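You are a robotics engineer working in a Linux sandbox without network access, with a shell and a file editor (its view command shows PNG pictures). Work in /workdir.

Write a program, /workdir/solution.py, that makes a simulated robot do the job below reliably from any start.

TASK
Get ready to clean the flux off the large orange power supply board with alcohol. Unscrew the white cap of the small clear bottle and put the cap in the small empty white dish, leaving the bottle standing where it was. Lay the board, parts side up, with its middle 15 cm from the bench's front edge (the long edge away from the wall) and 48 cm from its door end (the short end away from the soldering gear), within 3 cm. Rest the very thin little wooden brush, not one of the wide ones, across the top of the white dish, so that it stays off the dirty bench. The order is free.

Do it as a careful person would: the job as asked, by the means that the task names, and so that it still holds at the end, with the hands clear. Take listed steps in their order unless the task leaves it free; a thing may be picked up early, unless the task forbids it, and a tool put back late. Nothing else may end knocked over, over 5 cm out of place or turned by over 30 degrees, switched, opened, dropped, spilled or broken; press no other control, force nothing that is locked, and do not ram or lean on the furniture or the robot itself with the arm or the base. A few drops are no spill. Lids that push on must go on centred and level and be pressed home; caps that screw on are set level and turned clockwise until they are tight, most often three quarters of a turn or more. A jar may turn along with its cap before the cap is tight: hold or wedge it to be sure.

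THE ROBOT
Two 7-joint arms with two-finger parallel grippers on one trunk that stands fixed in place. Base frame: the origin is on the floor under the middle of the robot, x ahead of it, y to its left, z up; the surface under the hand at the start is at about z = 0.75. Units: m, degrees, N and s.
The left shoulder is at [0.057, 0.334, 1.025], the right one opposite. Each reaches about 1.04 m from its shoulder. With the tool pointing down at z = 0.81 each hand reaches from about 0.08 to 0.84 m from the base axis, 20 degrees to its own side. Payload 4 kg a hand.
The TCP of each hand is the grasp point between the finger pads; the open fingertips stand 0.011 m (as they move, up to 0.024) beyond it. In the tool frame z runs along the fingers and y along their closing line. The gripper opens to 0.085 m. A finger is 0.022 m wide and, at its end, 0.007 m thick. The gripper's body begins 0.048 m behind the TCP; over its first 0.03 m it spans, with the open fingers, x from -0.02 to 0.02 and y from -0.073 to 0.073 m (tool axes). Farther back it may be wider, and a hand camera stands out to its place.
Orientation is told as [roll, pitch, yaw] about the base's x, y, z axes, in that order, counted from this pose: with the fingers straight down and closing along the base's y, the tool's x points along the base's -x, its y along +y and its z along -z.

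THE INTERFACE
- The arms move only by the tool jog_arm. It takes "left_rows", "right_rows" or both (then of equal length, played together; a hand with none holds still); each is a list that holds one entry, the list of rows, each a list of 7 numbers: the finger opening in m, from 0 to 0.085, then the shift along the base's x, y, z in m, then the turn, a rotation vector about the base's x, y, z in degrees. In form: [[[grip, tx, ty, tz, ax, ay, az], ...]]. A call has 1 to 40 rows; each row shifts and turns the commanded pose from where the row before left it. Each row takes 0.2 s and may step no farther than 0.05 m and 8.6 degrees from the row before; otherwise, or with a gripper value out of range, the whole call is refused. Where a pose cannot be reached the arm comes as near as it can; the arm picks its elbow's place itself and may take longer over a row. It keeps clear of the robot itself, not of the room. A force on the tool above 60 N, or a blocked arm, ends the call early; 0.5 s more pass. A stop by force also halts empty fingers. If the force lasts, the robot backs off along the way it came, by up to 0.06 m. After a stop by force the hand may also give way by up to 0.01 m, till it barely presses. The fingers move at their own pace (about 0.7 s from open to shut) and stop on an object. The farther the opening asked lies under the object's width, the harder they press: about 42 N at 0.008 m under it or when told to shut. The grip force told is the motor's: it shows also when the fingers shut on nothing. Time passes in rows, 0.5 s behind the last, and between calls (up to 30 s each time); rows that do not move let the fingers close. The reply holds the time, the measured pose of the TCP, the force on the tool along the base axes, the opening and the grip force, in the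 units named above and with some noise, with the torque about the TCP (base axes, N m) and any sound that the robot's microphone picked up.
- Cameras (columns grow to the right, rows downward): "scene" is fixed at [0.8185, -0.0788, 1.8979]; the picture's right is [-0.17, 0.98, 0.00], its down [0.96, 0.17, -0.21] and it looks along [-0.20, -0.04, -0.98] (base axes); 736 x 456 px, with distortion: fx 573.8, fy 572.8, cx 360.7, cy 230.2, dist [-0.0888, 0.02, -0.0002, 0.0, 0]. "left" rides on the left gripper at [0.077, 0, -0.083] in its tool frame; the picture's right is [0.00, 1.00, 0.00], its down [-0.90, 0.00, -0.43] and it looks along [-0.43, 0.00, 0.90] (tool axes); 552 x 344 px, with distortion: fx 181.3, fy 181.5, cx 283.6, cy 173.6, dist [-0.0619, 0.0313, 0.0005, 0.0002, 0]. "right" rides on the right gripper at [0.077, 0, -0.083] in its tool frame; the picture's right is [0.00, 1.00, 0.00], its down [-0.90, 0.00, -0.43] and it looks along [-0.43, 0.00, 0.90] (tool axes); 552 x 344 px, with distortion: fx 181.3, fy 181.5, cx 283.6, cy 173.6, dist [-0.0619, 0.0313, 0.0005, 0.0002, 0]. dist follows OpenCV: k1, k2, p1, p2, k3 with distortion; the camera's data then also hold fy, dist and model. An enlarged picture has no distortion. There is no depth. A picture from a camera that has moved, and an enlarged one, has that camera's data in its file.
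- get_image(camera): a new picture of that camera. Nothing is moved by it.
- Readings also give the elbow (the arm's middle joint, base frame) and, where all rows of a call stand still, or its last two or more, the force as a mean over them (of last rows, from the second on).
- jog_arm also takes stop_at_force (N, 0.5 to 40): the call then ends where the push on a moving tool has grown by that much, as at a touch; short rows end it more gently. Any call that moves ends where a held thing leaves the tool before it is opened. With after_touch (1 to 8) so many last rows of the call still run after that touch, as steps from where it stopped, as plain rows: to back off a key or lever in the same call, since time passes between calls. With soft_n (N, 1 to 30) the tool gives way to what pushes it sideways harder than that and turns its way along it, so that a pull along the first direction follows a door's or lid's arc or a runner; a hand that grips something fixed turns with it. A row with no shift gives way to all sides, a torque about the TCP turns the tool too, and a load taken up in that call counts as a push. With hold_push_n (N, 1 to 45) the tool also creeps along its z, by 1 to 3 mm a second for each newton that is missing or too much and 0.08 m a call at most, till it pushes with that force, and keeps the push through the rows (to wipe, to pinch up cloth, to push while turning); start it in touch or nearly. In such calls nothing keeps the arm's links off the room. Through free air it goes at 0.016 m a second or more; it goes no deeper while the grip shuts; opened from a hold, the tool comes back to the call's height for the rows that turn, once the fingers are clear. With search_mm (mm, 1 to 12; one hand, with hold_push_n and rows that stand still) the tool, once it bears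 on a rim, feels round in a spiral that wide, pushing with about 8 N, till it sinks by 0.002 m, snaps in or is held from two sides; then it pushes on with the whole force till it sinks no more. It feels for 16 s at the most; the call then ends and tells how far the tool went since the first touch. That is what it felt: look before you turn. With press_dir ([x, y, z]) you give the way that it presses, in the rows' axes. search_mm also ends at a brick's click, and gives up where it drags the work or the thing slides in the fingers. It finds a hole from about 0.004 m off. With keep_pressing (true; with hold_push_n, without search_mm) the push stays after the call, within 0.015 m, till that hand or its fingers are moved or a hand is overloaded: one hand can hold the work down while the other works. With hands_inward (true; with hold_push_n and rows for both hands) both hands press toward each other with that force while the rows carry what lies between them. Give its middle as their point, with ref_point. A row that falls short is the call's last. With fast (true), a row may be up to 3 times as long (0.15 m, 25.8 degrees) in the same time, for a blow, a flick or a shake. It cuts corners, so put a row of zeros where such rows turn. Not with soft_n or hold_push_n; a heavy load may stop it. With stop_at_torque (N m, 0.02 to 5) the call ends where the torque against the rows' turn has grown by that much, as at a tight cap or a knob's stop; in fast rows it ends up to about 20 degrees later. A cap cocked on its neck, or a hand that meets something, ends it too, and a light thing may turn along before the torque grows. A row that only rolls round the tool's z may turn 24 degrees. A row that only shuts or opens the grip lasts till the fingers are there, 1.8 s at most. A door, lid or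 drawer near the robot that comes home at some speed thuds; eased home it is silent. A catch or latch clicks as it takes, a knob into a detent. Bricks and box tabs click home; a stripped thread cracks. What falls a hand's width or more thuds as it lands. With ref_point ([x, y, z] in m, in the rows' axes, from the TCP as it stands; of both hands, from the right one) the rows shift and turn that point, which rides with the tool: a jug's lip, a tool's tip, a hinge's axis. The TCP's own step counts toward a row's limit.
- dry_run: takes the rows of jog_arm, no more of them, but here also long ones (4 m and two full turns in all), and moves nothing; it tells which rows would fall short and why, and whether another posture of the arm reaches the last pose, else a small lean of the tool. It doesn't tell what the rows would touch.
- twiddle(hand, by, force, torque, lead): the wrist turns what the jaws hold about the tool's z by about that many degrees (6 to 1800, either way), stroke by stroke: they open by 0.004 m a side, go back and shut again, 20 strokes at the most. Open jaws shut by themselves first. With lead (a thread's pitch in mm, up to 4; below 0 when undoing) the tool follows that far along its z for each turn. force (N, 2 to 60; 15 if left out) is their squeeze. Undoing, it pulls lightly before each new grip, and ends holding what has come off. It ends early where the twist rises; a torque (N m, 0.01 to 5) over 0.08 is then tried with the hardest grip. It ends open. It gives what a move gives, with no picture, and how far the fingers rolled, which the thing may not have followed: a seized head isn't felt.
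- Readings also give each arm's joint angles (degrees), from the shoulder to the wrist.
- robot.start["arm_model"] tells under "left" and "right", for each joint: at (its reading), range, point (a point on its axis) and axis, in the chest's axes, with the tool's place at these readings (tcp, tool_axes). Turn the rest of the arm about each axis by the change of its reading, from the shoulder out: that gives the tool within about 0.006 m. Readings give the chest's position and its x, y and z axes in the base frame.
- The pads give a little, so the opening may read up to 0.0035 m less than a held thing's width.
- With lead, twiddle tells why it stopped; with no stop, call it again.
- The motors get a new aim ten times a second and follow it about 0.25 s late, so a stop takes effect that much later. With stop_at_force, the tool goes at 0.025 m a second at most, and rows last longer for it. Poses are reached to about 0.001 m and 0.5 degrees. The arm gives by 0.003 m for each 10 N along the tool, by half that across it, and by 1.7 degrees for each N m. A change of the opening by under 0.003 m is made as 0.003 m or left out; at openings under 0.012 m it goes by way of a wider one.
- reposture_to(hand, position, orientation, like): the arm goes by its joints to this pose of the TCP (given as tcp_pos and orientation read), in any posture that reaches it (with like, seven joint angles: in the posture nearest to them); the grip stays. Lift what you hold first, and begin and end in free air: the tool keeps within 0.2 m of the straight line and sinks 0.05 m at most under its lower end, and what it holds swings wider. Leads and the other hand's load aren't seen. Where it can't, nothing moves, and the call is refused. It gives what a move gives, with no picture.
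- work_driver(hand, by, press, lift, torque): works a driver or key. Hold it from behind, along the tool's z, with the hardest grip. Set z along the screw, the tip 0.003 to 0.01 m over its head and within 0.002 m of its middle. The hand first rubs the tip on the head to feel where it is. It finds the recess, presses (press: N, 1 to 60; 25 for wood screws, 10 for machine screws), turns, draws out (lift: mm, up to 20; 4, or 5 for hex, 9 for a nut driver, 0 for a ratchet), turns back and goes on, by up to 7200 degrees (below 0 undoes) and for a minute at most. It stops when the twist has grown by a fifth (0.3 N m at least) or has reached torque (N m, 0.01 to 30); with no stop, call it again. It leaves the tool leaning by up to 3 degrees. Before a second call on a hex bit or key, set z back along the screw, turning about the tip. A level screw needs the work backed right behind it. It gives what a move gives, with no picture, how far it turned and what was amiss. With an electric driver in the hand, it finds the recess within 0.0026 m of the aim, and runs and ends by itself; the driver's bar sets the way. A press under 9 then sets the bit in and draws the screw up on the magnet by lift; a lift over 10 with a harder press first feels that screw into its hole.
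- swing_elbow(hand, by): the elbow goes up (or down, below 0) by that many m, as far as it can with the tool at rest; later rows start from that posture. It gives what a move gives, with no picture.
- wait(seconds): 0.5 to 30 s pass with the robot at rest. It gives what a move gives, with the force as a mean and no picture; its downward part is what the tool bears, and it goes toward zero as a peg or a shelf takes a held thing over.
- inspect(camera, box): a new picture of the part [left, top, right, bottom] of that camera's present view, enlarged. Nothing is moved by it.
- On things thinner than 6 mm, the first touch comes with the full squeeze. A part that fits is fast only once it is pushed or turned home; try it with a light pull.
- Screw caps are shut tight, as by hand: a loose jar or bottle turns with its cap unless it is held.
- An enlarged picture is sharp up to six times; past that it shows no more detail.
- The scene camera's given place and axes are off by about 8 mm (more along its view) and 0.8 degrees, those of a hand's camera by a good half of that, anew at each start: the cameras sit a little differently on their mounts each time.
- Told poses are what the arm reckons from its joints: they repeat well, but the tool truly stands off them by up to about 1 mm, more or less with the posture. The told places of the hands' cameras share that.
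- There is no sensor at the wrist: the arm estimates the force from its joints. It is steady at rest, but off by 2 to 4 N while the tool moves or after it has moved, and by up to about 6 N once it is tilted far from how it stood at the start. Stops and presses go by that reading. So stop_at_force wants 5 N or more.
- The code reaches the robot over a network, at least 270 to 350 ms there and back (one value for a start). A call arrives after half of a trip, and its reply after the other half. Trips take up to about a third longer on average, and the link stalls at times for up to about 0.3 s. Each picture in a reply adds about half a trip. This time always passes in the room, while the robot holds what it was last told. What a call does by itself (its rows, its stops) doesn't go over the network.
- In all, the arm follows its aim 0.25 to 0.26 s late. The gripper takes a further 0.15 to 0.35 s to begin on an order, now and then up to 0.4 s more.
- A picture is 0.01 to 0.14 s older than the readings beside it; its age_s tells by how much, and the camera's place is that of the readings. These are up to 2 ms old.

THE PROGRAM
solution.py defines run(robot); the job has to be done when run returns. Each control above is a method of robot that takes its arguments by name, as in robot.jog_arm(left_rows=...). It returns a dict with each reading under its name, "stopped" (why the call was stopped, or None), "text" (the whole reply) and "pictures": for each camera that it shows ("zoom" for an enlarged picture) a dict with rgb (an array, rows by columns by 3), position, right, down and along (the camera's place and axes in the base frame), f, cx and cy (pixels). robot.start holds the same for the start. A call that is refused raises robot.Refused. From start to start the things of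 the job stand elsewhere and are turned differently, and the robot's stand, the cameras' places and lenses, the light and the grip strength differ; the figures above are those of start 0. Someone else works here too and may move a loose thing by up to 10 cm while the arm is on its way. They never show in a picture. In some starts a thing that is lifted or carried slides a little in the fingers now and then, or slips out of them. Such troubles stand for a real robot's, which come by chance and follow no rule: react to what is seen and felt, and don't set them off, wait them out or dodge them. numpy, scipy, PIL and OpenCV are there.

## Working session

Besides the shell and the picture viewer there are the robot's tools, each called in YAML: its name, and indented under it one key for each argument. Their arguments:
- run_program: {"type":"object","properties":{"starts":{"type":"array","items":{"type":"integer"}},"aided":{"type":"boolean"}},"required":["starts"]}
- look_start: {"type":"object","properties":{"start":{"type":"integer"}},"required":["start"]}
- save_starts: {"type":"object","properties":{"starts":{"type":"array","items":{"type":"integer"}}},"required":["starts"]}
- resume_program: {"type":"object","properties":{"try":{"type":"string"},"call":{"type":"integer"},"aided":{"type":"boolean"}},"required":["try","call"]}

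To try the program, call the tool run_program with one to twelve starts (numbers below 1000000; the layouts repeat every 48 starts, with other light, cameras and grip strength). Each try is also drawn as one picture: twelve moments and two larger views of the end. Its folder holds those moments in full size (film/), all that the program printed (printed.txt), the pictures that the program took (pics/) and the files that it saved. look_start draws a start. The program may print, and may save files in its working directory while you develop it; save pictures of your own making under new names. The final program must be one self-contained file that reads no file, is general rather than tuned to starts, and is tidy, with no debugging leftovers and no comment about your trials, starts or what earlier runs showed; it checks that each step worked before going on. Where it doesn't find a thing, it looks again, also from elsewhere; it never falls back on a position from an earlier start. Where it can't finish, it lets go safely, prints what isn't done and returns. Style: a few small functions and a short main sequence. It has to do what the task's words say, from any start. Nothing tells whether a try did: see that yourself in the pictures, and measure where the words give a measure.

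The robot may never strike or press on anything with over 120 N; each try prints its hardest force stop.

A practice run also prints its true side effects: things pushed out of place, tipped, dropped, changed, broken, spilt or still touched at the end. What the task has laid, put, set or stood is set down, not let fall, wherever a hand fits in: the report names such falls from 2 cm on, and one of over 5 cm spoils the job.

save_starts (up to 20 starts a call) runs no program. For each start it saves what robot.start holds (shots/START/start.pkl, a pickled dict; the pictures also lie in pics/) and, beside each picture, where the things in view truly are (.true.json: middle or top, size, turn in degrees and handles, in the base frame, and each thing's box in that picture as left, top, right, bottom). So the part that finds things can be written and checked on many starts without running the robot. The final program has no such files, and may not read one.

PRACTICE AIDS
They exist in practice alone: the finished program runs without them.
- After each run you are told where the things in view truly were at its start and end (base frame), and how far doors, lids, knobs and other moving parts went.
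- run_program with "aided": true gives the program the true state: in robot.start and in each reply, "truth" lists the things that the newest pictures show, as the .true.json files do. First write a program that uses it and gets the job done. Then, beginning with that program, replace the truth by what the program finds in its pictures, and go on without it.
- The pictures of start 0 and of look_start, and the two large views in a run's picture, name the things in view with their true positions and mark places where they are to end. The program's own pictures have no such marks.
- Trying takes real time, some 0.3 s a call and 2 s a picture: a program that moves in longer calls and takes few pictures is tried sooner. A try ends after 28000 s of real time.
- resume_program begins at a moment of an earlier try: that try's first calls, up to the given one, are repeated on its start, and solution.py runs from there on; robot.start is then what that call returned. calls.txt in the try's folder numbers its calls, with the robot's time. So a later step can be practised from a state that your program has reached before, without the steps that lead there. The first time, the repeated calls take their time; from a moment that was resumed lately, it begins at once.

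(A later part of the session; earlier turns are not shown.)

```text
move right [0.9239, 0.0711, 0.8454, 24.9048, 45.0, 0.0] err [0.4, 0.1, -0.4, -0.0, 0.0, -0.1] q [18.0, 80.0, -52.0, 23.0, 63.0, 41.0, -16.0] F [1.8, 0.6, -1.0] [-0.03, 0.16, -0.05] g 0.0851 0.0 t 53.0
move right [0.7156, 0.2579, 0.851, 41.8795, 35.0, 0.0] err [1.0, -0.2, -0.3, 0.1, 0.2, -0.1] q [29.0, 73.0, -54.0, 37.0, 63.0, 50.0, -22.0] F [0.5, -0.8, 0.3] [0.18, -0.11, -0.07] g 0.0851 0.1 t 55.8
move right [0.41, -0.22, 1.06, 0.0, 35.0, 0.0] err [0.8, -0.4, 0.5, 0.2, 0.3, 0.1] q [-14.0, -18.0, -33.0, 122.0, 3.0, 40.0, -22.0] F [2.3, -1.1, -2.5] [0.22, 0.08, -0.01] g 0.0851 0.0 t 60.8

start 4: the program ran to its end; ended at 62 s after 39 calls; force stops 0; side effects: none; picture: runs/006_start4/film.png
truly, at the start (base frame, m): small clear bottle middle [0.7, 0.0, 0.78], turned -90.0 degrees; cleaning dish middle [0.945, -0.036, 0.76], turned -139.0 degrees; power supply board middle [0.894, -0.171, 0.761], turned 90.0 degrees; workbench front top [0.67, -0.22, 0.75], turned -90.0 degrees; fine flux brush middle [0.794, 0.189, 0.753], turned 95.0 degrees; lid middle [0.7, 0.0, 0.808], turned -90.0 degrees
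truly, at the end (base frame, m): small clear bottle middle [0.7, 0.0, 0.78], turned -90.0 degrees; cleaning dish middle [0.945, -0.036, 0.76], turned -139.0 degrees; power supply board middle [0.894, -0.171, 0.761], turned 90.0 degrees; workbench front top [0.67, -0.22, 0.75], turned -90.0 degrees; fine flux brush middle [0.794, 0.189, 0.753], turned 95.0 degrees
truly, parts that move: tweezers leg turns from 0 (shut) to 4 (open) degrees: -0 at the start, -0 to -0 on the way, -0 at the end; narrow ribbon cable turns from -12 (shut) to 80 (open) degrees: 2 at the start, 2 to 2 on the way, 2 at the end; wide ribbon cable turns from -12 (shut) to 80 (open) degrees: -0 at the start, -0 to -0 on the way, -0 at the end; front ribbon cable turns from -12 (shut) to 80 (open) degrees: -0 at the start, -0 to -0 on the way, -0 at the end
ght [0.56, -0.22, 0.87, 25.0, 45.0, 0.0] err [-0.5, 0.4, -0.4, -0.0, 0.1, -0.1] q [-19.0, 29.0, -28.0, 134.0, 10.0, -23.0, 14.0] F [2.1, 0.0, 1.1] [-0.12, 0.16, 0.0] g 0.0851 0.0 t 14.6
move left [0.41, 0.22, 1.06, 0.0, 35.0, 0.0] err [0.5, 0.3, -0.3, -0.3, 0.2, -0.2] q [58.0, -16.0, 17.0, 124.0, 36.0, 49.0, -59.0] F [0.2, 1.1, 1.1] [-0.08, 0.08, 0.05] g 0.0851 0.1 t 22.3
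move right [0.41, -0.22, 1.06, 0.0, 35.0, 0.0] err [-0.4, 0.6, -0.5, 0.3, 0.1, 0.0] q [20.0, -15.0, -10.0, 123.0, 22.0, 43.0, -43.0] F [0.6, 0.0, 0.2] [-0.12, -0.05, 0.02] g 0.0851 0.1 t 22.3
move left [0.6961, 0.002, 0.8598, -27.2768, 5.0, 0.0] err [-0.1, 0.4, 0.3, -0.2, 0.0, 0.1] q [31.0, 62.0, 15.0, 33.0, -14.0, 80.0, 5.0] F [-0.4, 1.0, 1.8] [-0.16, -0.09, 0.04] g 0.0851 0.1 t 32.2
move left [0.9153, -0.0237, 0.8483, -22.468, 40.0, 0.0] err [-0.5, 0.4, 0.1, -0.3, -0.1, -0.2] q [25.0, 72.0, 13.0, 27.0, -17.0, 42.0, 6.0] F [0.0, 1.6, 2.4] [-0.27, 0.14, -0.25] g 0.0851 0.1 t 34.9
move left [0.7855, 0.1906, 0.8592, -10.8739, 10.0, 0.0] err [-0.9, 0.7, -0.6, -0.1, 0.1, 0.1] q [16.0, 61.0, 17.0, 37.0, -16.0, 73.0, 6.0] F [0.0, 2.1, 1.2] [-0.32, -0.05, -0.01] g 0.0851 0.0 t 37.8
move left [0.41, 0.22, 1.06, 0.0, 35.0, 0.0] err [0.0, -0.3, -0.0, -0.2, 0.1, -0.1] q [49.0, -15.0, 11.0, 123.0, 33.0, 47.0, -55.0] F [-1.1, 1.5, 0.9] [-0.15, -0.22, 0.02] g 0.0851 0.1 t 42.4
move right [0.68, -0.04, 0.81, 60.0, 70.0, 0.0] err [-0.3, 0.5, -0.6, 0.0, -0.1, -0.1] q [141.0, -94.0, 107.0, 103.0, 141.0, 7.0, -44.0] F [0.7, -1.4, 1.1] [-0.15, -0.02, 0.08] g 0.0851 0.1 t 49.3
move right [0.68, -0.04, 0.86, 60.0, 70.0, 0.0] err [-0.6, -0.1, -0.8, 0.0, -0.2, -0.1] q [141.0, -87.0, 106.0, 104.0, 136.0, 6.0, -46.0] F [1.8, -1.4, 1.3] [-0.12, 0.05, 0.18] g 0.0851 0.0 t 51.1
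move right [0.8732, -0.175, 0.8553, 10.7938, 25.0, 0.0] err [0.3, -0.8, 0.2, 0.3, -0.1, 0.0] q [175.0, -72.0, 117.0, 37.0, 66.0, 65.0, -18.0] F [1.2, 0.7, 1.6] [-0.23, 0.15, 0.01] g 0.0851 0.1 t 55.0
   >> right hand out of reach, approached as far as the arm can: row 1 (row 1: joint 1 at its end (1 is at the shoulder); short by 0.007 m and 0.0 degrees)
move right [0.9178, -0.045, 0.851, 18.3767, 35.0, 0.0] err [-35.8, -103.5, 3.1, -5.9, -8.0, 0.0] q [176.0, -80.0, 92.0, 37.0, 92.0, 72.0, -21.0] F [0.1, -0.9, 1.0] [-0.01, -0.07, 0.08] g 0.0851 0.1 t 57.7
move right [0.41, -0.22, 1.06, 0.0, 35.0, 0.0] err [0.2, -1.5, -0.3, -0.2, 0.7, 0.2] q [130.0, -41.0, 46.0, 125.0, 64.0, 90.0, -95.0] F [1.3, -0.9, 0.4] [0.18, 0.11, 0.02] g 0.0851 0.1 t 61.8

start 6: the program ran to its end; ended at 65 s after 39 calls; force stops 0; side effects: none; picture: runs/006_start6/film.png
truly, at the start (base frame, m): small clear bottle middle [0.6, 0.1, 0.78], turned -90.0 degrees; cleaning dish middle [0.956, 0.087, 0.76], turned -53.0 degrees; power supply board middle [0.784, -0.082, 0.761], turned 90.0 degrees; workbench front top [0.57, -0.12, 0.75], turned -90.0 degrees; fine flux brush middle [0.571, 0.188, 0.753], turned 90.0 degrees; lid middle [0.6, 0.1, 0.808], turned -90.0 degrees; player front panel middle [0.872, -0.278, 0.789], turned -5.0 degrees
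truly, at the end (base frame, m): small clear bottle middle [0.6, 0.1, 0.78], turned -90.0 degrees; cleaning dish middle [0.956, 0.087, 0.76], turned -53.0 degrees; power supply board middle [0.784, -0.082, 0.761], turned 90.0 degrees; workbench front top [0.57, -0.12, 0.75], turned -90.0 degrees; fine flux brush middle [0.571, 0.188, 0.753], turned 90.0 degrees; lid middle [0.6, 0.1, 0.808], turned -90.0 degrees
truly, parts that move: meter dial turns from 0 (shut) to 180 (open) degrees: 90 at the start, 90 to 90 on the way, 90 at the end; narrow ribbon cable turns from -12 (shut) to 80 (open) degrees: 2 at the start, 2 to 2 on the way, 2 at the end; tweezers leg turns from 0 (shut) to 4 (open) degrees: -0 at the start, -0 to -0 on the way, -0 at the end; wide ribbon cable turns from -12 (shut) to 80 (open) degrees: -0 at the start, -0 to -0 on the way, -0 at the end; front ribbon cable turns from -12 (shut) to 80 (open) degrees: -0 at the start, -0 to -0 on the way, -0 at the end
0.0] err [-0.3, 0.5, 0.1, -0.0, -0.1, -0.1] q [24.0, 27.0, 14.0, 134.0, 31.0, -28.0, -23.0] F [0.1, 1.9, -1.0] [0.07, -0.12, -0.16] g 0.0853 0.1 t 15.8
move right [0.56, -0.22, 0.87, 25.0, 45.0, 0.0] err [-0.5, 0.3, 0.5, 0.2, -0.1, -0.4] q [-25.0, 31.0, -36.0, 134.0, -1.0, -22.0, 27.0] F [-1.4, 1.1, -0.5] [-0.18, -0.12, 0.03] g 0.0853 0.0 t 15.8
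move left [0.41, 0.22, 1.06, 0.0, 35.0, 0.0] err [-0.6, 0.6, -0.5, -0.1, 0.0, 0.1] q [57.0, -16.0, 16.0, 124.0, 36.0, 49.0, -58.0] F [0.2, 1.6, -1.2] [0.13, -0.07, -0.13] g 0.0853 0.0 t 22.8
move right [0.41, -0.22, 1.06, 0.0, 35.0, 0.0] err [-0.5, 0.0, 0.3, 0.2, 0.2, -0.1] q [19.0, -15.0, -11.0, 123.0, 21.0, 43.0, -42.0] F [0.2, 1.6, -1.2] [-0.14, -0.12, -0.03] g 0.0853 0.1 t 22.8
move left [0.596, 0.1017, 0.8598, -23.0704, 5.0, 0.0] err [-0.6, -0.4, 0.7, -0.0, 0.0, -0.1] q [32.0, 42.0, 16.0, 78.0, -13.0, 58.0, 10.0] F [-0.4, 1.1, -0.5] [-0.07, -0.21, 0.07] g 0.0853 0.0 t 33.1
move left [0.9283, 0.0945, 0.851, -15.1739, 35.0, 0.0] err [-0.5, 0.3, 0.1, 0.1, -0.1, 0.1] q [18.0, 70.0, 16.0, 27.0, -18.0, 48.0, 5.0] F [-1.3, 0.7, -0.9] [0.15, -0.09, -0.01] g 0.0853 0.1 t 36.6
move left [0.5668, 0.1892, 0.8598, -15.5299, 5.0, 0.0] err [0.5, 0.5, -0.4, 0.1, 0.1, -0.1] q [27.0, 35.0, 19.0, 91.0, -14.0, 51.0, 12.0] F [-0.5, 2.2, 0.1] [-0.2, -0.24, -0.08] g 0.0853 0.1 t 41.0
move left [0.41, 0.22, 1.06, 0.0, 35.0, 0.0] err [0.0, 0.8, -0.2, 0.1, 0.2, 0.0] q [42.0, -15.0, 5.0, 123.0, 30.0, 46.0, -52.0] F [0.4, 0.7, -1.1] [0.18, -0.01, -0.1] g 0.0853 0.1 t 44.3
move right [0.58, 0.06, 0.81, 60.0, 70.0, 0.0] err [0.3, -1.0, 0.8, -0.3, 0.1, -0.2] q [-26.0, 96.0, -73.0, 116.0, 175.0, 32.0, -82.0] F [0.9, 1.3, 0.0] [-0.25, 0.18, 0.31] g 0.0853 0.0 t 50.0
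move right [0.58, 0.06, 0.86, 60.0, 70.0, 0.0] err [-0.1, -0.7, 0.1, -0.2, -0.1, -0.1] q [-26.0, 94.0, -81.0, 117.0, 161.0, 34.0, -71.0] F [0.4, -0.9, -0.1] [-0.08, 0.07, 0.23] g 0.0853 0.1 t 51.9
move right [0.7758, -0.0848, 0.8592, 18.9085, 10.0, 0.0] err [0.1, 0.1, 0.6, 0.3, 0.2, 0.2] q [10.0, 73.0, -65.0, 25.0, 63.0, 85.0, -13.0] F [-1.1, -0.3, -0.2] [0.0, -0.12, 0.02] g 0.0853 0.0 t 56.2
move right [0.9239, 0.0721, 0.8454, 24.9574, 45.0, 0.0] err [0.3, -1.6, 1.6, -0.1, -0.2, -0.3] q [17.0, 82.0, -62.0, 22.0, 73.0, 44.0, -17.0] F [-2.3, 0.6, 0.4] [-0.07, -0.24, -0.02] g 0.0853 0.1 t 58.9
move right [0.41, -0.22, 1.06, 0.0, 35.0, 0.0] err [0.2, 0.2, 0.0, -0.0, 0.0, -0.2] q [-74.0, 24.0, -131.0, 122.0, 54.0, 63.0, -77.0] F [-0.7, 0.7, 0.2] [-0.1, 0.0, -0.14] g 0.0853 0.1 t 65.1

start 10: the program ran to its end; ended at 59 s after 39 calls; force stops 0; side effects: none; picture: runs/006_start10/film.png
truly, at the start (base frame, m): small clear bottle middle [0.65, 0.0, 0.78], turned -90.0 degrees; cleaning dish middle [0.538, 0.086, 0.76], turned 41.0 degrees; power supply board middle [0.891, 0.045, 0.761], turned 90.0 degrees; workbench front top [0.62, -0.22, 0.75], turned -90.0 degrees; fine flux brush middle [0.743, 0.151, 0.753], turned 34.0 degrees; lid middle [0.65, 0.0, 0.808], turned -90.0 degrees
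truly, at the end (base frame, m): small clear bottle middle [0.65, 0.0, 0.78], turned -90.0 degrees; cleaning dish middle [0.538, 0.086, 0.76], turned 41.0 degrees; power supply board middle [0.891, 0.045, 0.761], turned 90.0 degrees; workbench front top [0.62, -0.22, 0.75], turned -90.0 degrees; fine flux brush middle [0.743, 0.151, 0.753], turned 34.0 degrees; lid middle [0.65, 0.0, 0.808], turned -90.0 degrees
truly, parts that move: tweezers leg turns from 0 (shut) to 4 (open) degrees: -0 at the start, -0 to -0 on the way, -0 at the end; narrow ribbon cable turns from -12 (shut) to 80 (open) degrees: 2 at the start, 2 to 2 on the way, 2 at the end; wide ribbon cable turns from -12 (shut) to 80 (open) degrees: -0 at the start, -0 to -0 on the way, -0 at the end; volume shaft turns from 0 (shut) to 270 (open) degrees: 0 at the start, 0 to 0 on the way, 0 at the end; disc tray slides from 0 (shut) to 90 (open) mm: 0 at the start, 0 to 0 on the way, 0 at the end
1 0.0 t 14.5
move left [0.41, 0.22, 1.06, 0.0, 35.0, 0.0] err [-0.7, 0.2, 0.3, 0.0, 0.1, 0.0] q [59.0, -16.0, 17.0, 124.0, 36.0, 50.0, -60.0] F [0.8, 0.5, -0.5] [-0.14, 0.11, -0.05] g 0.0851 0.1 t 22.5
move right [0.41, -0.22, 1.06, 0.0, 35.0, 0.0] err [-0.9, 0.4, -0.1, 0.4, 0.0, -0.2] q [18.0, -15.0, -12.0, 123.0, 21.0, 43.0, -42.0] F [0.1, -0.3, -0.1] [-0.04, -0.25, 0.17] g 0.0851 0.0 t 22.5
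move left [0.6462, 0.0021, 0.8598, -29.2192, 5.0, 0.0] err [-0.3, -0.0, -0.2, -0.3, -0.2, 0.0] q [35.0, 54.0, 15.0, 52.0, -13.0, 71.0, 7.0] F [0.4, -0.9, -0.3] [-0.02, 0.09, 0.15] g 0.0851 0.0 t 30.9
move left [0.5341, 0.088, 0.8598, -27.0425, 5.0, 0.0] err [-0.1, -0.7, -0.0, -0.1, 0.1, 0.0] q [37.0, 36.0, 17.0, 89.0, -13.0, 52.0, 10.0] F [-0.1, 1.5, -0.6] [-0.42, 0.06, -0.08] g 0.0851 0.0 t 33.9
move left [0.7388, 0.1521, 0.8598, -14.6857, 5.0, 0.0] err [0.0, -1.1, 0.5, -0.3, 0.1, 0.3] q [20.0, 59.0, 18.0, 40.0, -16.0, 77.0, 6.0] F [1.2, 1.0, -1.0] [-0.34, 0.05, 0.11] g 0.0851 0.0 t 37.3
move left [0.41, 0.22, 1.06, 0.0, 35.0, 0.0] err [0.2, -1.2, -0.5, -0.0, -0.1, 0.2] q [49.0, -15.0, 10.0, 123.0, 33.0, 48.0, -55.0] F [-2.2, -0.1, 1.3] [-0.15, 0.04, -0.02] g 0.0851 0.0 t 41.7
move right [0.63, -0.04, 0.81, 60.0, 70.0, 0.0] err [-0.2, 0.2, -0.8, -0.1, 0.0, -0.1] q [137.0, -98.0, 105.0, 113.0, 152.0, 15.0, -52.0] F [-0.1, 0.4, 0.2] [-0.65, -0.51, 0.23] g 0.0851 0.0 t 48.5
move right [0.63, -0.04, 0.86, 60.0, 70.0, 0.0] err [-0.4, -0.0, 0.1, -0.1, -0.1, -0.1] q [137.0, -90.0, 102.0, 114.0, 146.0, 15.0, -54.0] F [-0.6, 0.3, -0.1] [-0.52, -0.56, 0.11] g 0.0851 0.1 t 50.2
   >> right hand out of reach, approached as far as the arm can: row 6 (row 6: joint 1 at its end (1 is at the shoulder); short by 0.003 m and 1.0 degrees)
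move right [0.8649, 0.0332, 0.851, 24.2879, 35.0, 0.0] err [-36.3, -11.0, 1.2, 5.5, 5.4, -0.1] q [175.0, -80.0, 97.0, 63.0, 100.0, 54.0, -35.0] F [-1.2, -0.1, -0.6] [-0.26, -0.6, 0.12] g 0.0851 0.1 t 52.8
   >> right hand out of reach, approached as far as the arm can: row 1 (row 1: joint 1 at its end (1 is at the shoulder); short by 0.025 m and 3.0 degrees)
move right [0.5347, 0.0831, 0.8598, 41.0328, 5.0, 0.0] err [282.0, -60.2, -7.5, -10.7, 34.0, -0.1] q [175.0, -80.0, 94.0, 64.0, 100.0, 57.0, -35.0] F [1.0, 0.6, -0.1] [-0.29, -0.27, 0.2] g 0.0851 0.1 t 54.2
move right [0.41, -0.22, 1.06, 0.0, 35.0, 0.0] err [0.1, 0.3, 0.3, -0.1, 0.1, 0.1] q [131.0, -41.0, 46.0, 124.0, 64.0, 90.0, -94.0] F [-0.2, 0.0, 0.2] [-0.24, -0.27, 0.23] g 0.0851 0.0 t 58.4

start 17: the program ran to its end; ended at 60 s after 39 calls; force stops 0; side effects: none; picture: runs/006_start17/film.png
truly, at the start (base frame, m): small clear bottle middle [0.65, 0.0, 0.78], turned -90.0 degrees; cleaning dish middle [0.882, 0.014, 0.76], turned -42.0 degrees; power supply board middle [0.858, -0.134, 0.761], turned 90.0 degrees; workbench front top [0.62, -0.22, 0.75], turned -90.0 degrees; fine flux brush middle [0.582, 0.164, 0.753], turned 156.0 degrees; lid middle [0.65, 0.0, 0.808], turned -90.0 degrees
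truly, at the end (base frame, m): small clear bottle middle [0.65, 0.0, 0.78], turned -90.0 degrees; cleaning dish middle [0.882, 0.014, 0.76], turned -42.0 degrees; power supply board middle [0.858, -0.134, 0.761], turned 90.0 degrees; workbench front top [0.62, -0.22, 0.75], turned -90.0 degrees; fine flux brush middle [0.582, 0.164, 0.753], turned 156.0 degrees; lid middle [0.65, 0.0, 0.808], turned -90.0 degrees
truly, parts that move: tweezers leg turns from 0 (shut) to 4 (open) degrees: -0 at the start, -0 to -0 on the way, -0 at the end; narrow ribbon cable turns from -12 (shut) to 80 (open) degrees: 2 at the start, 2 to 2 on the way, 2 at the end; wide ribbon cable turns from -12 (shut) to 80 (open) degrees: -0 at the start, -0 to -0 on the way, -0 at the end
, -0.28] g 0.0851 0.0 t 15.5
move left [0.41, 0.22, 1.06, 0.0, 35.0, 0.0] err [-0.9, 0.3, 0.2, -0.2, 0.0, -0.1] q [54.0, -16.0, 14.0, 123.0, 34.0, 48.0, -57.0] F [0.1, -0.8, 0.2] [-0.07, 0.01, -0.26] g 0.0851 0.0 t 22.1
move right [0.41, -0.22, 1.06, 0.0, 35.0, 0.0] err [-0.4, -0.0, 0.1, 0.0, 0.1, 0.2] q [33.0, -15.0, -1.0, 123.0, 27.0, 45.0, -48.0] F [-1.6, 1.0, -0.6] [0.04, -0.19, -0.17] g 0.0851 0.0 t 22.1
move left [0.6462, 0.0021, 0.8598, -29.2192, 5.0, 0.0] err [-0.3, 0.8, -0.7, 0.0, -0.2, 0.0] q [33.0, 54.0, 11.0, 52.0, -10.0, 70.0, 5.0] F [-0.1, 0.0, 0.8] [-0.14, 0.01, 0.04] g 0.0851 0.1 t 31.9
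move left [0.8587, 0.023, 0.8533, -21.0282, 30.0, 0.0] err [-0.3, 0.4, 0.2, -0.1, 0.0, 0.1] q [24.0, 65.0, 11.0, 37.0, -13.0, 49.0, 5.0] F [-0.3, 0.7, 1.4] [-0.25, 0.08, -0.15] g 0.0851 0.1 t 34.8
move left [0.5778, 0.1653, 0.8598, -17.6411, 5.0, 0.0] err [-0.7, 0.7, 0.4, -0.0, 0.4, 0.1] q [25.0, 36.0, 13.0, 88.0, -10.0, 52.0, 8.0] F [1.0, -0.5, 0.7] [0.03, 0.23, -0.12] g 0.0851 0.0 t 37.8
move left [0.41, 0.22, 1.06, 0.0, 35.0, 0.0] err [0.1, 0.3, 0.7, -0.2, 0.1, 0.1] q [37.0, -15.0, 2.0, 123.0, 28.0, 45.0, -50.0] F [0.8, 0.2, 0.7] [-0.17, 0.31, -0.14] g 0.0851 0.1 t 41.1
move right [0.63, -0.04, 0.81, 60.0, 70.0, 0.0] err [1.3, -1.6, -0.4, 0.0, 0.0, -0.0] q [136.0, -99.0, 103.0, 112.0, 145.0, 16.0, -44.0] F [-1.7, 0.7, -1.0] [-0.08, 0.0, -0.32] g 0.0851 0.1 t 48.3
move right [0.63, -0.04, 0.86, 60.0, 70.0, 0.0] err [0.5, -0.7, 0.2, 0.0, -0.1, 0.0] q [137.0, -92.0, 100.0, 114.0, 139.0, 16.0, -45.0] F [-1.1, -0.3, 0.2] [-0.11, 0.02, -0.24] g 0.0851 0.0 t 50.2
   >> right hand out of reach, approached as far as the arm can: row 10 (row 10: joint 1 at its end (1 is at the shoulder); short by 0.006 m and 2.0 degrees)
move right [0.8414, -0.1381, 0.857, 13.7995, 20.0, 0.0] err [-4.4, 1.4, -0.3, 1.3, 1.2, 0.2] q [175.0, -76.0, 98.0, 40.0, 83.0, 76.0, -21.0] F [-2.1, 0.2, 0.8] [0.0, -0.12, -0.09] g 0.0851 0.0 t 53.2
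   >> right hand out of reach, approached as far as the arm can: row 1 (row 1: joint 1 at its end (1 is at the shoulder); short by 0.032 m and 3.0 degrees)
move right [0.8589, 0.0043, 0.8533, 22.7089, 30.0, 0.0] err [-22.2, -137.1, 4.0, -7.6, -8.6, 0.0] q [176.0, -76.0, 98.0, 40.0, 83.0, 76.0, -21.0] F [-2.6, -0.9, -0.2] [0.13, -0.35, -0.05] g 0.0851 0.0 t 55.7
move right [0.41, -0.22, 1.06, 0.0, 35.0, 0.0] err [0.3, -0.5, -0.9, 0.2, 0.2, 0.1] q [125.0, -38.0, 47.0, 124.0, 62.0, 84.0, -91.0] F [-0.9, 0.1, -0.9] [0.04, -0.19, -0.09] g 0.0851 0.0 t 60.0

start 20: the program ran to its end; ended at 58 s after 39 calls; force stops 0; side effects: none; picture: runs/006_start20/film.png
truly, at the start (base frame, m): small clear bottle middle [0.7, 0.05, 0.78], turned -90.0 degrees; cleaning dish middle [0.634, 0.04, 0.76], turned -78.0 degrees; power supply board middle [0.89, -0.006, 0.761], turned 90.0 degrees; workbench front top [0.67, -0.17, 0.75], turned -90.0 degrees; fine flux brush middle [0.607, 0.129, 0.753], turned 113.0 degrees; lid middle [0.7, 0.05, 0.808], turned -90.0 degrees
truly, at the end (base frame, m): small clear bottle middle [0.7, 0.05, 0.78], turned -90.0 degrees; cleaning dish middle [0.634, 0.04, 0.76], turned -78.0 degrees; power supply board middle [0.89, -0.006, 0.761], turned 90.0 degrees; workbench front top [0.67, -0.17, 0.75], turned -90.0 degrees; fine flux brush middle [0.607, 0.129, 0.753], turned 113.0 degrees; lid middle [0.7, 0.05, 0.808], turned -90.0 degrees
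truly, parts that move: tweezers leg turns from 0 (shut) to 4 (open) degrees: -0 at the start, -0 to -0 on the way, -0 at the end; narrow ribbon cable turns from -12 (shut) to 80 (open) degrees: 2 at the start, 2 to 2 on the way, 2 at the end; wide ribbon cable turns from -12 (shut) to 80 (open) degrees: -0 at the start, -0 to -0 on the way, -0 at the end
-0.0, -0.0, -0.1, 0.1] q [29.0, 27.0, 20.0, 134.0, 34.0, -30.0, -27.0] F [-0.1, 0.7, -2.1] [-0.08, -0.25, -0.1] g 0.0852 0.1 t 15.0
move right [0.56, -0.22, 0.87, 25.0, 45.0, 0.0] err [-0.3, 0.3, 0.6, 0.1, 0.0, -0.2] q [-25.0, 31.0, -36.0, 134.0, -1.0, -23.0, 26.0] F [0.5, 1.5, -2.3] [0.08, -0.31, -0.18] g 0.0852 0.0 t 15.0
move left [0.41, 0.22, 1.06, 0.0, 35.0, 0.0] err [-0.6, -0.0, -0.6, -0.1, -0.1, 0.0] q [58.0, -16.0, 17.0, 123.0, 36.0, 49.0, -58.0] F [-0.4, 1.2, -1.4] [-0.08, -0.13, -0.21] g 0.0852 0.0 t 21.6
move right [0.41, -0.22, 1.06, 0.0, 35.0, 0.0] err [-0.1, -0.6, 0.2, 0.1, -0.1, 0.1] q [19.0, -15.0, -11.0, 122.0, 21.0, 43.0, -42.0] F [-0.4, 0.7, -2.7] [-0.02, -0.2, -0.11] g 0.0852 0.1 t 21.6
move left [0.696, 0.0517, 0.8598, -23.6294, 5.0, 0.0] err [-0.0, 0.0, 0.2, 0.0, -0.2, 0.2] q [28.0, 58.0, 13.0, 42.0, -11.0, 76.0, 5.0] F [0.6, 1.1, -0.9] [-0.16, 0.24, -0.13] g 0.0852 0.0 t 30.4
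move left [0.6301, 0.042, 0.8598, -26.8041, 5.0, 0.0] err [-0.6, 0.0, 0.3, 0.1, 0.1, 0.1] q [32.0, 48.0, 12.0, 63.0, -10.0, 64.0, 6.0] F [-0.6, 0.2, 0.6] [0.08, -0.03, 0.03] g 0.0852 0.1 t 32.2
move left [0.6029, 0.1305, 0.8598, -20.1763, 5.0, 0.0] err [-0.3, -0.5, -0.5, -0.1, -0.1, 0.1] q [28.0, 41.0, 14.0, 79.0, -11.0, 57.0, 8.0] F [0.6, 0.5, -0.3] [-0.08, 0.07, -0.03] g 0.0852 0.0 t 35.0
move left [0.41, 0.22, 1.06, 0.0, 35.0, 0.0] err [-0.4, -0.4, -0.1, -0.3, 0.3, 0.0] q [44.0, -15.0, 7.0, 123.0, 31.0, 46.0, -53.0] F [1.2, 0.6, -1.5] [0.01, -0.06, -0.14] g 0.0852 0.1 t 38.0
move right [0.68, 0.01, 0.81, 60.0, 70.0, 0.0] err [-0.1, 1.4, 0.0, -0.1, -0.2, -0.0] q [-29.0, 91.0, -71.0, 99.0, 175.0, 10.0, -84.0] F [-0.2, -0.5, -1.6] [0.28, -0.24, -0.18] g 0.0852 0.1 t 44.6
move right [0.68, 0.01, 0.86, 60.0, 70.0, 0.0] err [0.6, -0.5, -0.5, -0.1, -0.2, -0.0] q [-30.0, 86.0, -73.0, 100.0, 159.0, 10.0, -74.0] F [-0.5, 1.1, -0.8] [-0.04, -0.11, -0.42] g 0.0852 0.0 t 47.2
move right [0.8667, -0.0151, 0.8533, 21.3238, 30.0, 0.0] err [0.1, 0.7, 0.3, -0.1, 0.0, -0.3] q [32.0, 71.0, 49.0, 32.0, 127.0, -58.0, -165.0] F [-1.0, 2.5, -0.3] [-0.3, -0.22, -0.23] g 0.0852 0.0 t 51.7
move right [0.6303, 0.0376, 0.8598, 32.8058, 5.0, 0.0] err [1.0, -0.0, 0.9, 0.1, 0.4, -0.1] q [50.0, 60.0, 50.0, 51.0, 137.0, -78.0, -160.0] F [-0.6, 0.2, -0.2] [-0.11, -0.13, -0.22] g 0.0852 0.0 t 54.5
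move right [0.41, -0.22, 1.06, 0.0, 35.0, 0.0] err [-0.1, 0.2, -0.6, -0.0, -0.1, 0.1] q [124.0, 38.0, 138.0, 124.0, 141.0, -54.0, -152.0] F [-0.5, 1.4, -3.0] [-0.06, -0.32, -0.14] g 0.0852 0.0 t 58.2

start 25: the program ran to its end; ended at 54 s after 39 calls; force stops 0; side effects: none; picture: runs/006_start25/film.png
truly, at the start (base frame, m): small clear bottle middle [0.65, 0.1, 0.78], turned -90.0 degrees; cleaning dish middle [0.668, 0.366, 0.76], turned 76.0 degrees; power supply board middle [0.909, 0.047, 0.761], turned 90.0 degrees; workbench front top [0.62, -0.12, 0.75], turned -90.0 degrees; fine flux brush middle [0.604, 0.071, 0.753], turned -106.0 degrees; lid middle [0.65, 0.1, 0.808], turned -90.0 degrees
truly, at the end (base frame, m): small clear bottle middle [0.65, 0.1, 0.78], turned -90.0 degrees; cleaning dish middle [0.668, 0.366, 0.76], turned 76.0 degrees; power supply board middle [0.909, 0.047, 0.761], turned 90.0 degrees; workbench front top [0.62, -0.12, 0.75], turned -90.0 degrees; fine flux brush middle [0.604, 0.071, 0.753], turned -106.0 degrees; lid middle [0.65, 0.1, 0.808], turned -90.0 degrees
truly, parts that move: narrow ribbon cable turns from -12 (shut) to 80 (open) degrees: 2 at the start, 2 to 2 on the way, 2 at the end; meter dial turns from 0 (shut) to 180 (open) degrees: 90 at the start, 90 to 90 on the way, 90 at the end; tweezers leg turns from 0 (shut) to 4 (open) degrees: -0 at the start, -0 to -0 on the way, -0 at the end; wide ribbon cable turns from -12 (shut) to 80 (open) degrees: -0 at the start, -0 to -0 on the way, -0 at the end
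 81.0, 106.0, 136.0, -117.0, 100.0, -106.0] F [1.2, 4.1, 3.4] [-0.41, 0.1, -0.57] g 0.0852 0.1 t 11.1
move right [0.56, -0.22, 0.87, 25.0, 45.0, 0.0] err [-0.3, -0.4, -0.3, 153.7, -84.3, -23.6] q [-5.0, 26.0, -9.0, 135.0, 29.0, -26.0, 138.0] F [0.3, -1.0, 1.2] [0.11, 0.29, 0.02] g 0.0852 0.1 t 11.1
move left [0.41, 0.22, 1.06, 0.0, 35.0, 0.0] err [-1.2, 0.7, -0.6, -164.7, -68.6, 10.4] q [88.0, 62.0, 150.0, 124.0, -60.0, 95.0, -140.0] F [1.5, 2.1, 0.6] [-0.24, 0.04, -0.36] g 0.0852 0.0 t 15.0
move right [0.41, -0.22, 1.06, 0.0, 35.0, 0.0] err [-0.1, -0.0, 0.3, 150.5, -64.9, -19.2] q [30.0, -14.0, -3.0, 123.0, 25.0, 44.0, 98.0] F [0.4, -1.5, 0.0] [0.28, 0.08, -0.12] g 0.0852 0.1 t 15.0
move left [0.6459, 0.1016, 0.8598, -21.2974, 5.0, 0.0] err [-1.5, 0.2, -1.0, -161.4, -9.5, 1.5] q [51.0, 76.0, 99.0, 67.0, -83.0, 100.0, -160.0] F [1.4, 2.7, 0.6] [-0.35, 0.22, 0.09] g 0.0852 0.0 t 23.4
move left [0.6636, 0.3657, 0.8598, 3.3886, 5.0, 0.0] err [-1.0, -0.1, 0.3, -161.7, -9.6, 2.0] q [29.0, 75.0, 100.0, 74.0, -82.0, 100.0, -155.0] F [1.1, -0.6, 1.0] [0.11, 0.16, 0.05] g 0.0852 0.1 t 26.2
move left [0.6001, 0.0729, 0.8598, -25.4593, 5.0, 0.0] err [-1.0, -0.5, -0.4, -161.8, -9.9, 1.6] q [59.0, 76.0, 101.0, 76.0, -82.0, 100.0, -154.0] F [1.0, 1.8, 0.1] [-0.19, 0.14, 0.0] g 0.0852 0.0 t 29.2
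move left [0.41, 0.22, 1.06, 0.0, 35.0, 0.0] err [-1.7, 0.0, -0.5, -165.2, -68.8, 10.7] q [88.0, 62.0, 150.0, 124.0, -60.0, 95.0, -140.0] F [3.7, 1.8, -0.3] [-0.19, 0.06, -0.2] g 0.0852 0.1 t 32.2
move right [0.63, 0.06, 0.81, 60.0, 70.0, 0.0] err [-0.4, 0.7, -0.4, 166.6, -135.9, -32.3] q [-24.0, 94.0, -72.0, 106.0, 174.0, 23.0, 63.0] F [3.5, -1.8, 0.1] [0.24, 0.06, 0.5] g 0.0852 0.0 t 38.4
move right [0.63, 0.06, 0.86, 60.0, 70.0, 0.0] err [-0.4, -0.0, -0.7, 166.8, -136.1, -32.3] q [-25.0, 90.0, -78.0, 108.0, 160.0, 24.0, 72.0] F [2.2, -0.2, -0.4] [0.24, 0.08, 0.13] g 0.0852 0.1 t 40.9
move right [0.8828, 0.0354, 0.851, 23.9437, 35.0, 0.0] err [0.1, 0.0, -0.4, 150.4, -64.8, -19.1] q [15.0, 77.0, -59.0, 25.0, 65.0, 55.0, 130.0] F [0.3, -0.5, 0.8] [-0.11, 0.15, -0.08] g 0.0852 0.1 t 44.5
move right [0.6491, 0.3444, 0.851, 48.8607, 35.0, 0.0] err [-0.5, -0.2, -0.3, 150.3, -64.7, -18.8] q [39.0, 76.0, -58.0, 28.0, 65.0, 55.0, 128.0] F [0.7, 0.3, 0.8] [0.07, 0.1, -0.03] g 0.0852 0.1 t 48.0
move right [0.41, -0.22, 1.06, 0.0, 35.0, 0.0] err [-0.8, 1.4, 0.0, 150.7, -64.8, -19.2] q [-13.0, -18.0, -32.0, 122.0, 3.0, 40.0, 123.0] F [0.4, -0.2, 0.7] [0.03, 0.12, -0.25] g 0.0852 0.0 t 53.4

start 28: the program ran to its end; ended at 67 s after 39 calls; force stops 0; side effects: none; picture: runs/006_start28/film.png
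truly, at the start (base frame, m): small clear bottle middle [0.7, 0.05, 0.78], turned -90.0 degrees; cleaning dish middle [0.786, 0.182, 0.76], turned 122.0 degrees; power supply board middle [0.969, -0.018, 0.761], turned 90.0 degrees; workbench front top [0.67, -0.17, 0.75], turned -90.0 degrees; fine flux brush middle [0.625, 0.048, 0.753], turned 91.0 degrees; lid middle [0.7, 0.05, 0.808], turned -90.0 degrees
truly, at the end (base frame, m): small clear bottle middle [0.7, 0.05, 0.78], turned -90.0 degrees; cleaning dish middle [0.786, 0.182, 0.76], turned 122.0 degrees; power supply board middle [0.969, -0.018, 0.761], turned 90.0 degrees; workbench front top [0.67, -0.17, 0.75], turned -90.0 degrees; fine flux brush middle [0.625, 0.048, 0.753], turned 91.0 degrees; lid middle [0.7, 0.05, 0.808], turned -90.0 degrees
truly, parts that move: tweezers leg turns from 0 (shut) to 4 (open) degrees: -0 at the start, -0 to -0 on the way, -0 at the end; narrow ribbon cable turns from -12 (shut) to 80 (open) degrees: 2 at the start, 2 to 2 on the way, 2 at the end; wide ribbon cable turns from -12 (shut) to 80 (open) degrees: -0 at the start, -0 to -0 on the way, -0 at the end; front ribbon cable turns from -12 (shut) to 80 (open) degrees: -0 at the start, -0 to -0 on the way, -0 at the end
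25.0, 45.0, 0.0] err [-0.0, 0.1, -0.3, 0.0, -0.1, 0.2] q [-6.0, 29.0, -26.0, 133.0, -8.0, -24.0, 21.0] F [-0.7, -1.5, -0.5] [0.13, 0.18, 0.18] g 0.0852 0.1 t 16.9
move right [0.56, -0.22, 0.87, 25.0, 45.0, 0.0] err [-0.2, 0.5, 0.1, 0.2, 0.2, -0.2] q [-11.0, 27.0, -17.0, 135.0, 22.0, -25.0, 1.0] F [1.7, 0.2, 0.4] [0.03, 0.11, 0.35] g 0.0852 0.1 t 16.9
move left [0.41, 0.22, 1.06, 0.0, 35.0, 0.0] err [-0.3, 0.5, -0.6, -0.3, 0.4, 0.0] q [59.0, -16.0, 18.0, 124.0, 37.0, 49.0, -60.0] F [-1.5, -1.7, -0.8] [0.27, 0.03, 0.22] g 0.0852 0.1 t 24.1
move right [0.41, -0.22, 1.06, 0.0, 35.0, 0.0] err [-0.2, 0.0, 0.4, 0.5, 0.2, 0.1] q [36.0, -15.0, 2.0, 123.0, 28.0, 45.0, -49.0] F [0.3, -0.5, 0.8] [0.04, 0.09, 0.23] g 0.0852 0.2 t 24.1
move left [0.696, 0.0517, 0.8598, -23.6294, 5.0, 0.0] err [-0.5, 0.1, 1.2, -0.2, 0.0, 0.2] q [28.0, 58.0, 15.0, 43.0, -13.0, 75.0, 6.0] F [-0.1, 0.3, 0.3] [0.1, 0.04, -0.03] g 0.0852 0.1 t 34.6
move left [0.7775, 0.1837, 0.8592, -11.5223, 10.0, 0.0] err [-1.2, -1.6, -0.1, -0.1, 0.1, 0.0] q [16.0, 60.0, 16.0, 40.0, -15.0, 72.0, 6.0] F [-0.3, -0.1, -0.4] [0.03, 0.07, -0.1] g 0.0852 0.2 t 37.7
move left [0.6211, 0.0499, 0.8598, -26.5245, 5.0, 0.0] err [-0.2, 0.3, -0.8, 0.1, -0.1, -0.1] q [33.0, 47.0, 14.0, 66.0, -12.0, 63.0, 8.0] F [-1.9, -0.8, -0.4] [0.15, -0.43, -0.03] g 0.0852 0.1 t 41.1
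move left [0.41, 0.22, 1.06, 0.0, 35.0, 0.0] err [-0.5, 0.9, -0.2, -0.0, 0.3, -0.2] q [48.0, -15.0, 10.0, 124.0, 33.0, 47.0, -55.0] F [-2.8, -1.2, 0.3] [0.13, -0.24, 0.2] g 0.0852 0.1 t 44.5
move right [0.68, 0.01, 0.81, 60.0, 70.0, 0.0] err [-1.2, 0.6, 0.1, -0.2, 0.1, -0.3] q [-29.0, 92.0, -71.0, 99.0, 176.0, 11.0, -85.0] F [3.5, -2.0, 0.8] [0.0, -0.12, 0.75] g 0.0852 0.0 t 51.7
move right [0.68, 0.01, 0.86, 60.0, 70.0, 0.0] err [0.2, 0.4, 0.1, -0.2, 0.0, -0.3] q [-30.0, 86.0, -73.0, 100.0, 161.0, 10.0, -75.0] F [1.6, 0.1, -0.3] [0.17, -0.22, 0.52] g 0.0852 0.1 t 54.2
move right [0.9386, -0.0284, 0.8483, 18.944, 40.0, 0.0] err [-0.2, 0.1, 0.6, 0.1, 0.2, -0.2] q [28.0, 76.0, 54.0, 26.0, 119.0, -48.0, -164.0] F [0.7, 0.0, 0.0] [0.01, 0.09, 0.21] g 0.0852 0.0 t 59.0
move right [0.7656, 0.1676, 0.8533, 35.1928, 30.0, 0.0] err [-0.3, 0.7, 1.1, -0.1, 0.2, -0.1] q [48.0, 71.0, 54.0, 34.0, 122.0, -59.0, -163.0] F [0.7, 0.8, 0.2] [-0.19, -0.01, 0.19] g 0.0852 0.0 t 62.1
move right [0.41, -0.22, 1.06, 0.0, 35.0, 0.0] err [-0.3, 0.2, 0.2, -0.0, 0.2, -0.2] q [125.0, 38.0, 139.0, 124.0, 141.0, -54.0, -153.0] F [1.1, 1.0, -1.1] [-0.16, 0.11, 0.09] g 0.0852 0.0 t 66.8

start 29: the program ran to its end; ended at 61 s after 39 calls; force stops 0; side effects: none; picture: runs/006_start29/film.png
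truly, at the start (base frame, m): small clear bottle middle [0.6, 0.05, 0.78], turned -90.0 degrees; cleaning dish middle [0.488, 0.157, 0.76], turned -34.0 degrees; power supply board middle [0.788, -0.114, 0.761], turned 90.0 degrees; workbench front top [0.57, -0.17, 0.75], turned -90.0 degrees; fine flux brush middle [0.637, 0.194, 0.753], turned 27.0 degrees; lid middle [0.6, 0.05, 0.808], turned -90.0 degrees; main circuit board middle [0.908, 0.296, 0.786], turned -92.0 degrees
truly, at the end (base frame, m): small clear bottle middle [0.6, 0.05, 0.78], turned -90.0 degrees; cleaning dish middle [0.488, 0.157, 0.76], turned -34.0 degrees; power supply board middle [0.788, -0.114, 0.761], turned 90.0 degrees; workbench front top [0.57, -0.17, 0.75], turned -90.0 degrees; fine flux brush middle [0.637, 0.194, 0.753], turned 27.0 degrees; lid middle [0.6, 0.05, 0.808], turned -90.0 degrees
truly, parts that move: tweezers leg turns from 0 (shut) to 4 (open) degrees: -0 at the start, -0 to -0 on the way, -0 at the end; narrow ribbon cable turns from -12 (shut) to 80 (open) degrees: 2 at the start, 2 to 2 on the way, 2 at the end; wide ribbon cable turns from -12 (shut) to 80 (open) degrees: -0 at the start, -0 to -0 on the way, -0 at the end
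5.0, 0.0] err [-0.4, 0.7, 1.0, -0.1, 0.1, 0.1] q [24.0, 26.0, 14.0, 134.0, 30.0, -28.0, -22.0] F [2.0, 2.1, -0.2] [-0.24, 0.25, -0.01] g 0.0853 0.1 t 15.8
move right [0.56, -0.22, 0.87, 25.0, 45.0, 0.0] err [-0.4, -0.5, 0.8, -0.0, -0.2, -0.1] q [-25.0, 31.0, -36.0, 134.0, -0.0, -22.0, 26.0] F [0.4, -0.9, -3.5] [0.32, -0.03, 0.23] g 0.0853 0.1 t 15.8
move left [0.41, 0.22, 1.06, 0.0, 35.0, 0.0] err [-0.7, 0.4, -0.5, 0.0, 0.1, 0.0] q [57.0, -16.0, 16.0, 124.0, 36.0, 49.0, -59.0] F [2.3, 2.5, -0.4] [-0.17, 0.26, -0.01] g 0.0853 0.0 t 22.4
move right [0.41, -0.22, 1.06, 0.0, 35.0, 0.0] err [-0.7, -0.1, 0.0, 0.1, 0.0, 0.2] q [16.0, -15.0, -13.0, 123.0, 19.0, 42.0, -40.0] F [-0.5, -2.1, -2.5] [0.32, -0.29, 0.16] g 0.0853 0.1 t 22.4
move left [0.5961, 0.052, 0.8598, -27.4076, 5.0, 0.0] err [0.4, 0.5, -0.4, 0.1, -0.1, 0.0] q [34.0, 44.0, 14.0, 72.0, -11.0, 60.0, 8.0] F [0.5, 0.9, -0.2] [-0.23, 0.15, -0.13] g 0.0853 0.1 t 32.0
move left [0.484, 0.1586, 0.8598, -22.0088, 5.0, 0.0] err [-1.0, 0.6, 0.4, -0.1, 0.2, 0.0] q [32.0, 27.0, 15.0, 105.0, -10.0, 44.0, 10.0] F [1.4, -1.1, -0.7] [0.5, 0.21, 0.2] g 0.0853 0.0 t 34.6
move left [0.6328, 0.195, 0.8598, -13.2627, 5.0, 0.0] err [-0.6, 0.6, 0.4, -0.1, -0.3, -0.0] q [23.0, 42.0, 18.0, 76.0, -14.0, 59.0, 10.0] F [0.6, 1.1, -1.8] [-0.04, 0.13, -0.04] g 0.0853 0.0 t 37.0
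move left [0.41, 0.22, 1.06, 0.0, 35.0, 0.0] err [0.1, 0.6, 0.2, -0.0, 0.3, 0.2] q [41.0, -15.0, 5.0, 123.0, 30.0, 46.0, -52.0] F [1.9, 1.2, -0.1] [-0.31, 0.2, -0.12] g 0.0853 0.1 t 40.5
move right [0.58, 0.01, 0.81, 60.0, 70.0, 0.0] err [0.9, -0.9, 0.4, -0.2, -0.1, -0.2] q [-33.0, 96.0, -72.0, 118.0, 174.0, 27.0, -78.0] F [-1.9, -1.3, -2.8] [0.53, 0.0, -0.12] g 0.0853 0.1 t 47.5
move right [0.58, 0.01, 0.86, 60.0, 70.0, 0.0] err [-0.1, -0.3, 0.2, -0.2, -0.2, -0.2] q [-34.0, 92.0, -79.0, 120.0, 160.0, 29.0, -69.0] F [0.3, -0.3, -3.7] [0.51, -0.01, 0.01] g 0.0853 0.2 t 49.4
move right [0.7797, -0.1165, 0.8592, 16.5258, 10.0, 0.0] err [0.2, -0.4, 0.0, 0.3, -0.1, 0.3] q [6.0, 72.0, -60.0, 27.0, 57.0, 84.0, -13.0] F [-1.0, -1.3, 0.1] [0.2, -0.09, 0.1] g 0.0853 0.0 t 53.0
move right [0.4851, 0.1537, 0.8598, 48.6894, 5.0, 0.0] err [0.2, -1.1, -0.5, 0.2, -0.2, 0.0] q [26.0, 63.0, -63.0, 59.0, 56.0, 80.0, -28.0] F [-0.6, -1.6, -2.1] [0.24, -0.14, 0.01] g 0.0853 0.1 t 56.5
move right [0.41, -0.22, 1.06, 0.0, 35.0, 0.0] err [0.1, -0.1, 0.2, 0.2, -0.1, 0.0] q [-70.0, 26.0, -129.0, 122.0, 56.0, 66.0, -78.0] F [-1.1, -1.4, -1.6] [0.16, -0.19, 0.13] g 0.0853 0.0 t 60.5

start 30: the program ran to its end; ended at 55 s after 39 calls; force stops 0; side effects: none; picture: runs/006_start30/film.png
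truly, at the start (base frame, m): small clear bottle middle [0.6, 0.0, 0.78], turned -90.0 degrees; cleaning dish middle [0.614, 0.1, 0.76], turned -151.0 degrees; power supply board middle [0.814, -0.078, 0.761], turned 90.0 degrees; workbench front top [0.57, -0.22, 0.75], turned -90.0 degrees; fine flux brush middle [0.554, -0.01, 0.753], turned 92.0 degrees; lid middle [0.6, 0.0, 0.808], turned -90.0 degrees
truly, at the end (base frame, m): small clear bottle middle [0.6, 0.0, 0.78], turned -90.0 degrees; cleaning dish middle [0.614, 0.1, 0.76], turned -151.0 degrees; power supply board middle [0.814, -0.078, 0.761], turned 90.0 degrees; workbench front top [0.57, -0.22, 0.75], turned -90.0 degrees; fine flux brush middle [0.554, -0.01, 0.753], turned 92.0 degrees; lid middle [0.6, 0.0, 0.808], turned -90.0 degrees
truly, parts that move: tweezers leg turns from 0 (shut) to 4 (open) degrees: -0 at the start, -0 to -0 on the way, -0 at the end; narrow ribbon cable turns from -12 (shut) to 80 (open) degrees: 2 at the start, 2 to 2 on the way, 2 at the end; wide ribbon cable turns from -12 (shut) to 80 (open) degrees: -0 at the start, -0 to -0 on the way, -0 at the end; volume shaft turns from 0 (shut) to 270 (open) degrees: 0 at the start, 0 to 0 on the way, 0 at the end
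.0, 0.0] err [-0.9, 0.1, 0.1, 0.0, 0.2, 0.1] q [9.0, 27.0, -6.0, 134.0, 13.0, -26.0, -2.0] F [0.1, 0.6, -1.9] [-0.27, -0.23, 0.1] g 0.0853 0.1 t 15.9
move right [0.56, -0.22, 0.87, 25.0, 45.0, 0.0] err [-0.2, -0.4, -0.4, 0.0, -0.1, -0.4] q [-24.0, 31.0, -35.0, 134.0, 1.0, -23.0, 25.0] F [-2.6, 0.9, 0.5] [-0.1, -0.15, -0.04] g 0.0853 0.1 t 15.9
move left [0.41, 0.22, 1.06, 0.0, 35.0, 0.0] err [-1.2, 0.1, -0.5, -0.4, 0.1, 0.2] q [57.0, -16.0, 16.0, 124.0, 36.0, 49.0, -58.0] F [-0.3, 0.0, -1.7] [0.0, -0.21, 0.02] g 0.0853 0.1 t 23.1
move right [0.41, -0.22, 1.06, 0.0, 35.0, 0.0] err [-0.9, 0.3, 0.1, 0.2, 0.0, 0.2] q [20.0, -15.0, -10.0, 123.0, 21.0, 43.0, -42.0] F [-0.5, 2.2, 1.9] [-0.28, 0.05, -0.13] g 0.0853 0.0 t 23.1
move left [0.5963, 0.0023, 0.8598, -31.4296, 5.0, 0.0] err [-0.2, 0.2, -0.4, -0.2, -0.3, 0.1] q [38.0, 48.0, 14.0, 65.0, -12.0, 64.0, 7.0] F [-0.5, 0.7, 0.9] [-0.23, -0.04, -0.01] g 0.0853 0.0 t 31.1
move left [0.61, 0.1017, 0.8598, -22.5464, 5.0, 0.0] err [-0.2, 0.2, -0.6, -0.1, 0.1, -0.1] q [30.0, 43.0, 15.0, 75.0, -12.0, 59.0, 9.0] F [0.3, 1.5, -0.5] [-0.26, -0.01, -0.04] g 0.0853 0.1 t 33.0
move left [0.5504, -0.0075, 0.8598, -34.538, 5.0, 0.0] err [-0.3, 0.0, -0.2, -0.2, -0.1, 0.2] q [42.0, 43.0, 13.0, 74.0, -11.0, 59.0, 8.0] F [2.3, -0.2, 0.5] [-0.04, 0.25, -0.06] g 0.0853 0.0 t 35.1
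move left [0.41, 0.22, 1.06, 0.0, 35.0, 0.0] err [-0.4, 0.7, -0.6, -0.3, 0.3, -0.2] q [54.0, -16.0, 14.0, 124.0, 35.0, 48.0, -58.0] F [-0.4, 1.0, 0.2] [-0.15, -0.12, -0.05] g 0.0853 0.0 t 38.2
move right [0.58, -0.04, 0.81, 60.0, 70.0, 0.0] err [-0.6, -0.4, -0.2, -0.2, -0.1, -0.2] q [-36.0, 83.0, -58.0, 119.0, 32.0, -25.0, 58.0] F [-5.8, 2.0, 0.5] [-0.37, -0.04, -0.77] g 0.0853 0.1 t 43.8
move right [0.58, -0.04, 0.86, 60.0, 70.0, 0.0] err [-0.2, -0.9, -0.2, -0.2, -0.3, -0.1] q [-36.0, 75.0, -61.0, 121.0, 28.0, -22.0, 54.0] F [-5.4, 1.0, -0.4] [-0.09, -0.23, -0.6] g 0.0853 0.0 t 45.5
move right [0.8017, -0.0821, 0.8583, 18.4805, 15.0, 0.0] err [-0.5, 0.1, 0.0, 0.4, 0.1, 0.1] q [20.0, 65.0, 8.0, 29.0, -9.0, 71.0, 3.0] F [0.5, 2.4, 1.5] [-0.31, 0.08, 0.01] g 0.0853 0.1 t 48.6
move right [0.6106, 0.0973, 0.8598, 37.8177, 5.0, 0.0] err [-0.6, -0.9, -0.4, 0.2, 0.0, 0.0] q [39.0, 58.0, 5.0, 42.0, -5.0, 75.0, 2.0] F [-0.5, 2.4, 2.0] [-0.28, -0.09, 0.01] g 0.0853 0.1 t 51.3
move right [0.41, -0.22, 1.06, 0.0, 35.0, 0.0] err [-0.3, -1.5, -0.3, -0.0, 0.1, -0.2] q [48.0, -15.0, 10.0, 123.0, 33.0, 47.0, -55.0] F [-1.9, 0.9, 1.4] [-0.13, 0.01, 0.08] g 0.0853 0.0 t 55.0
```

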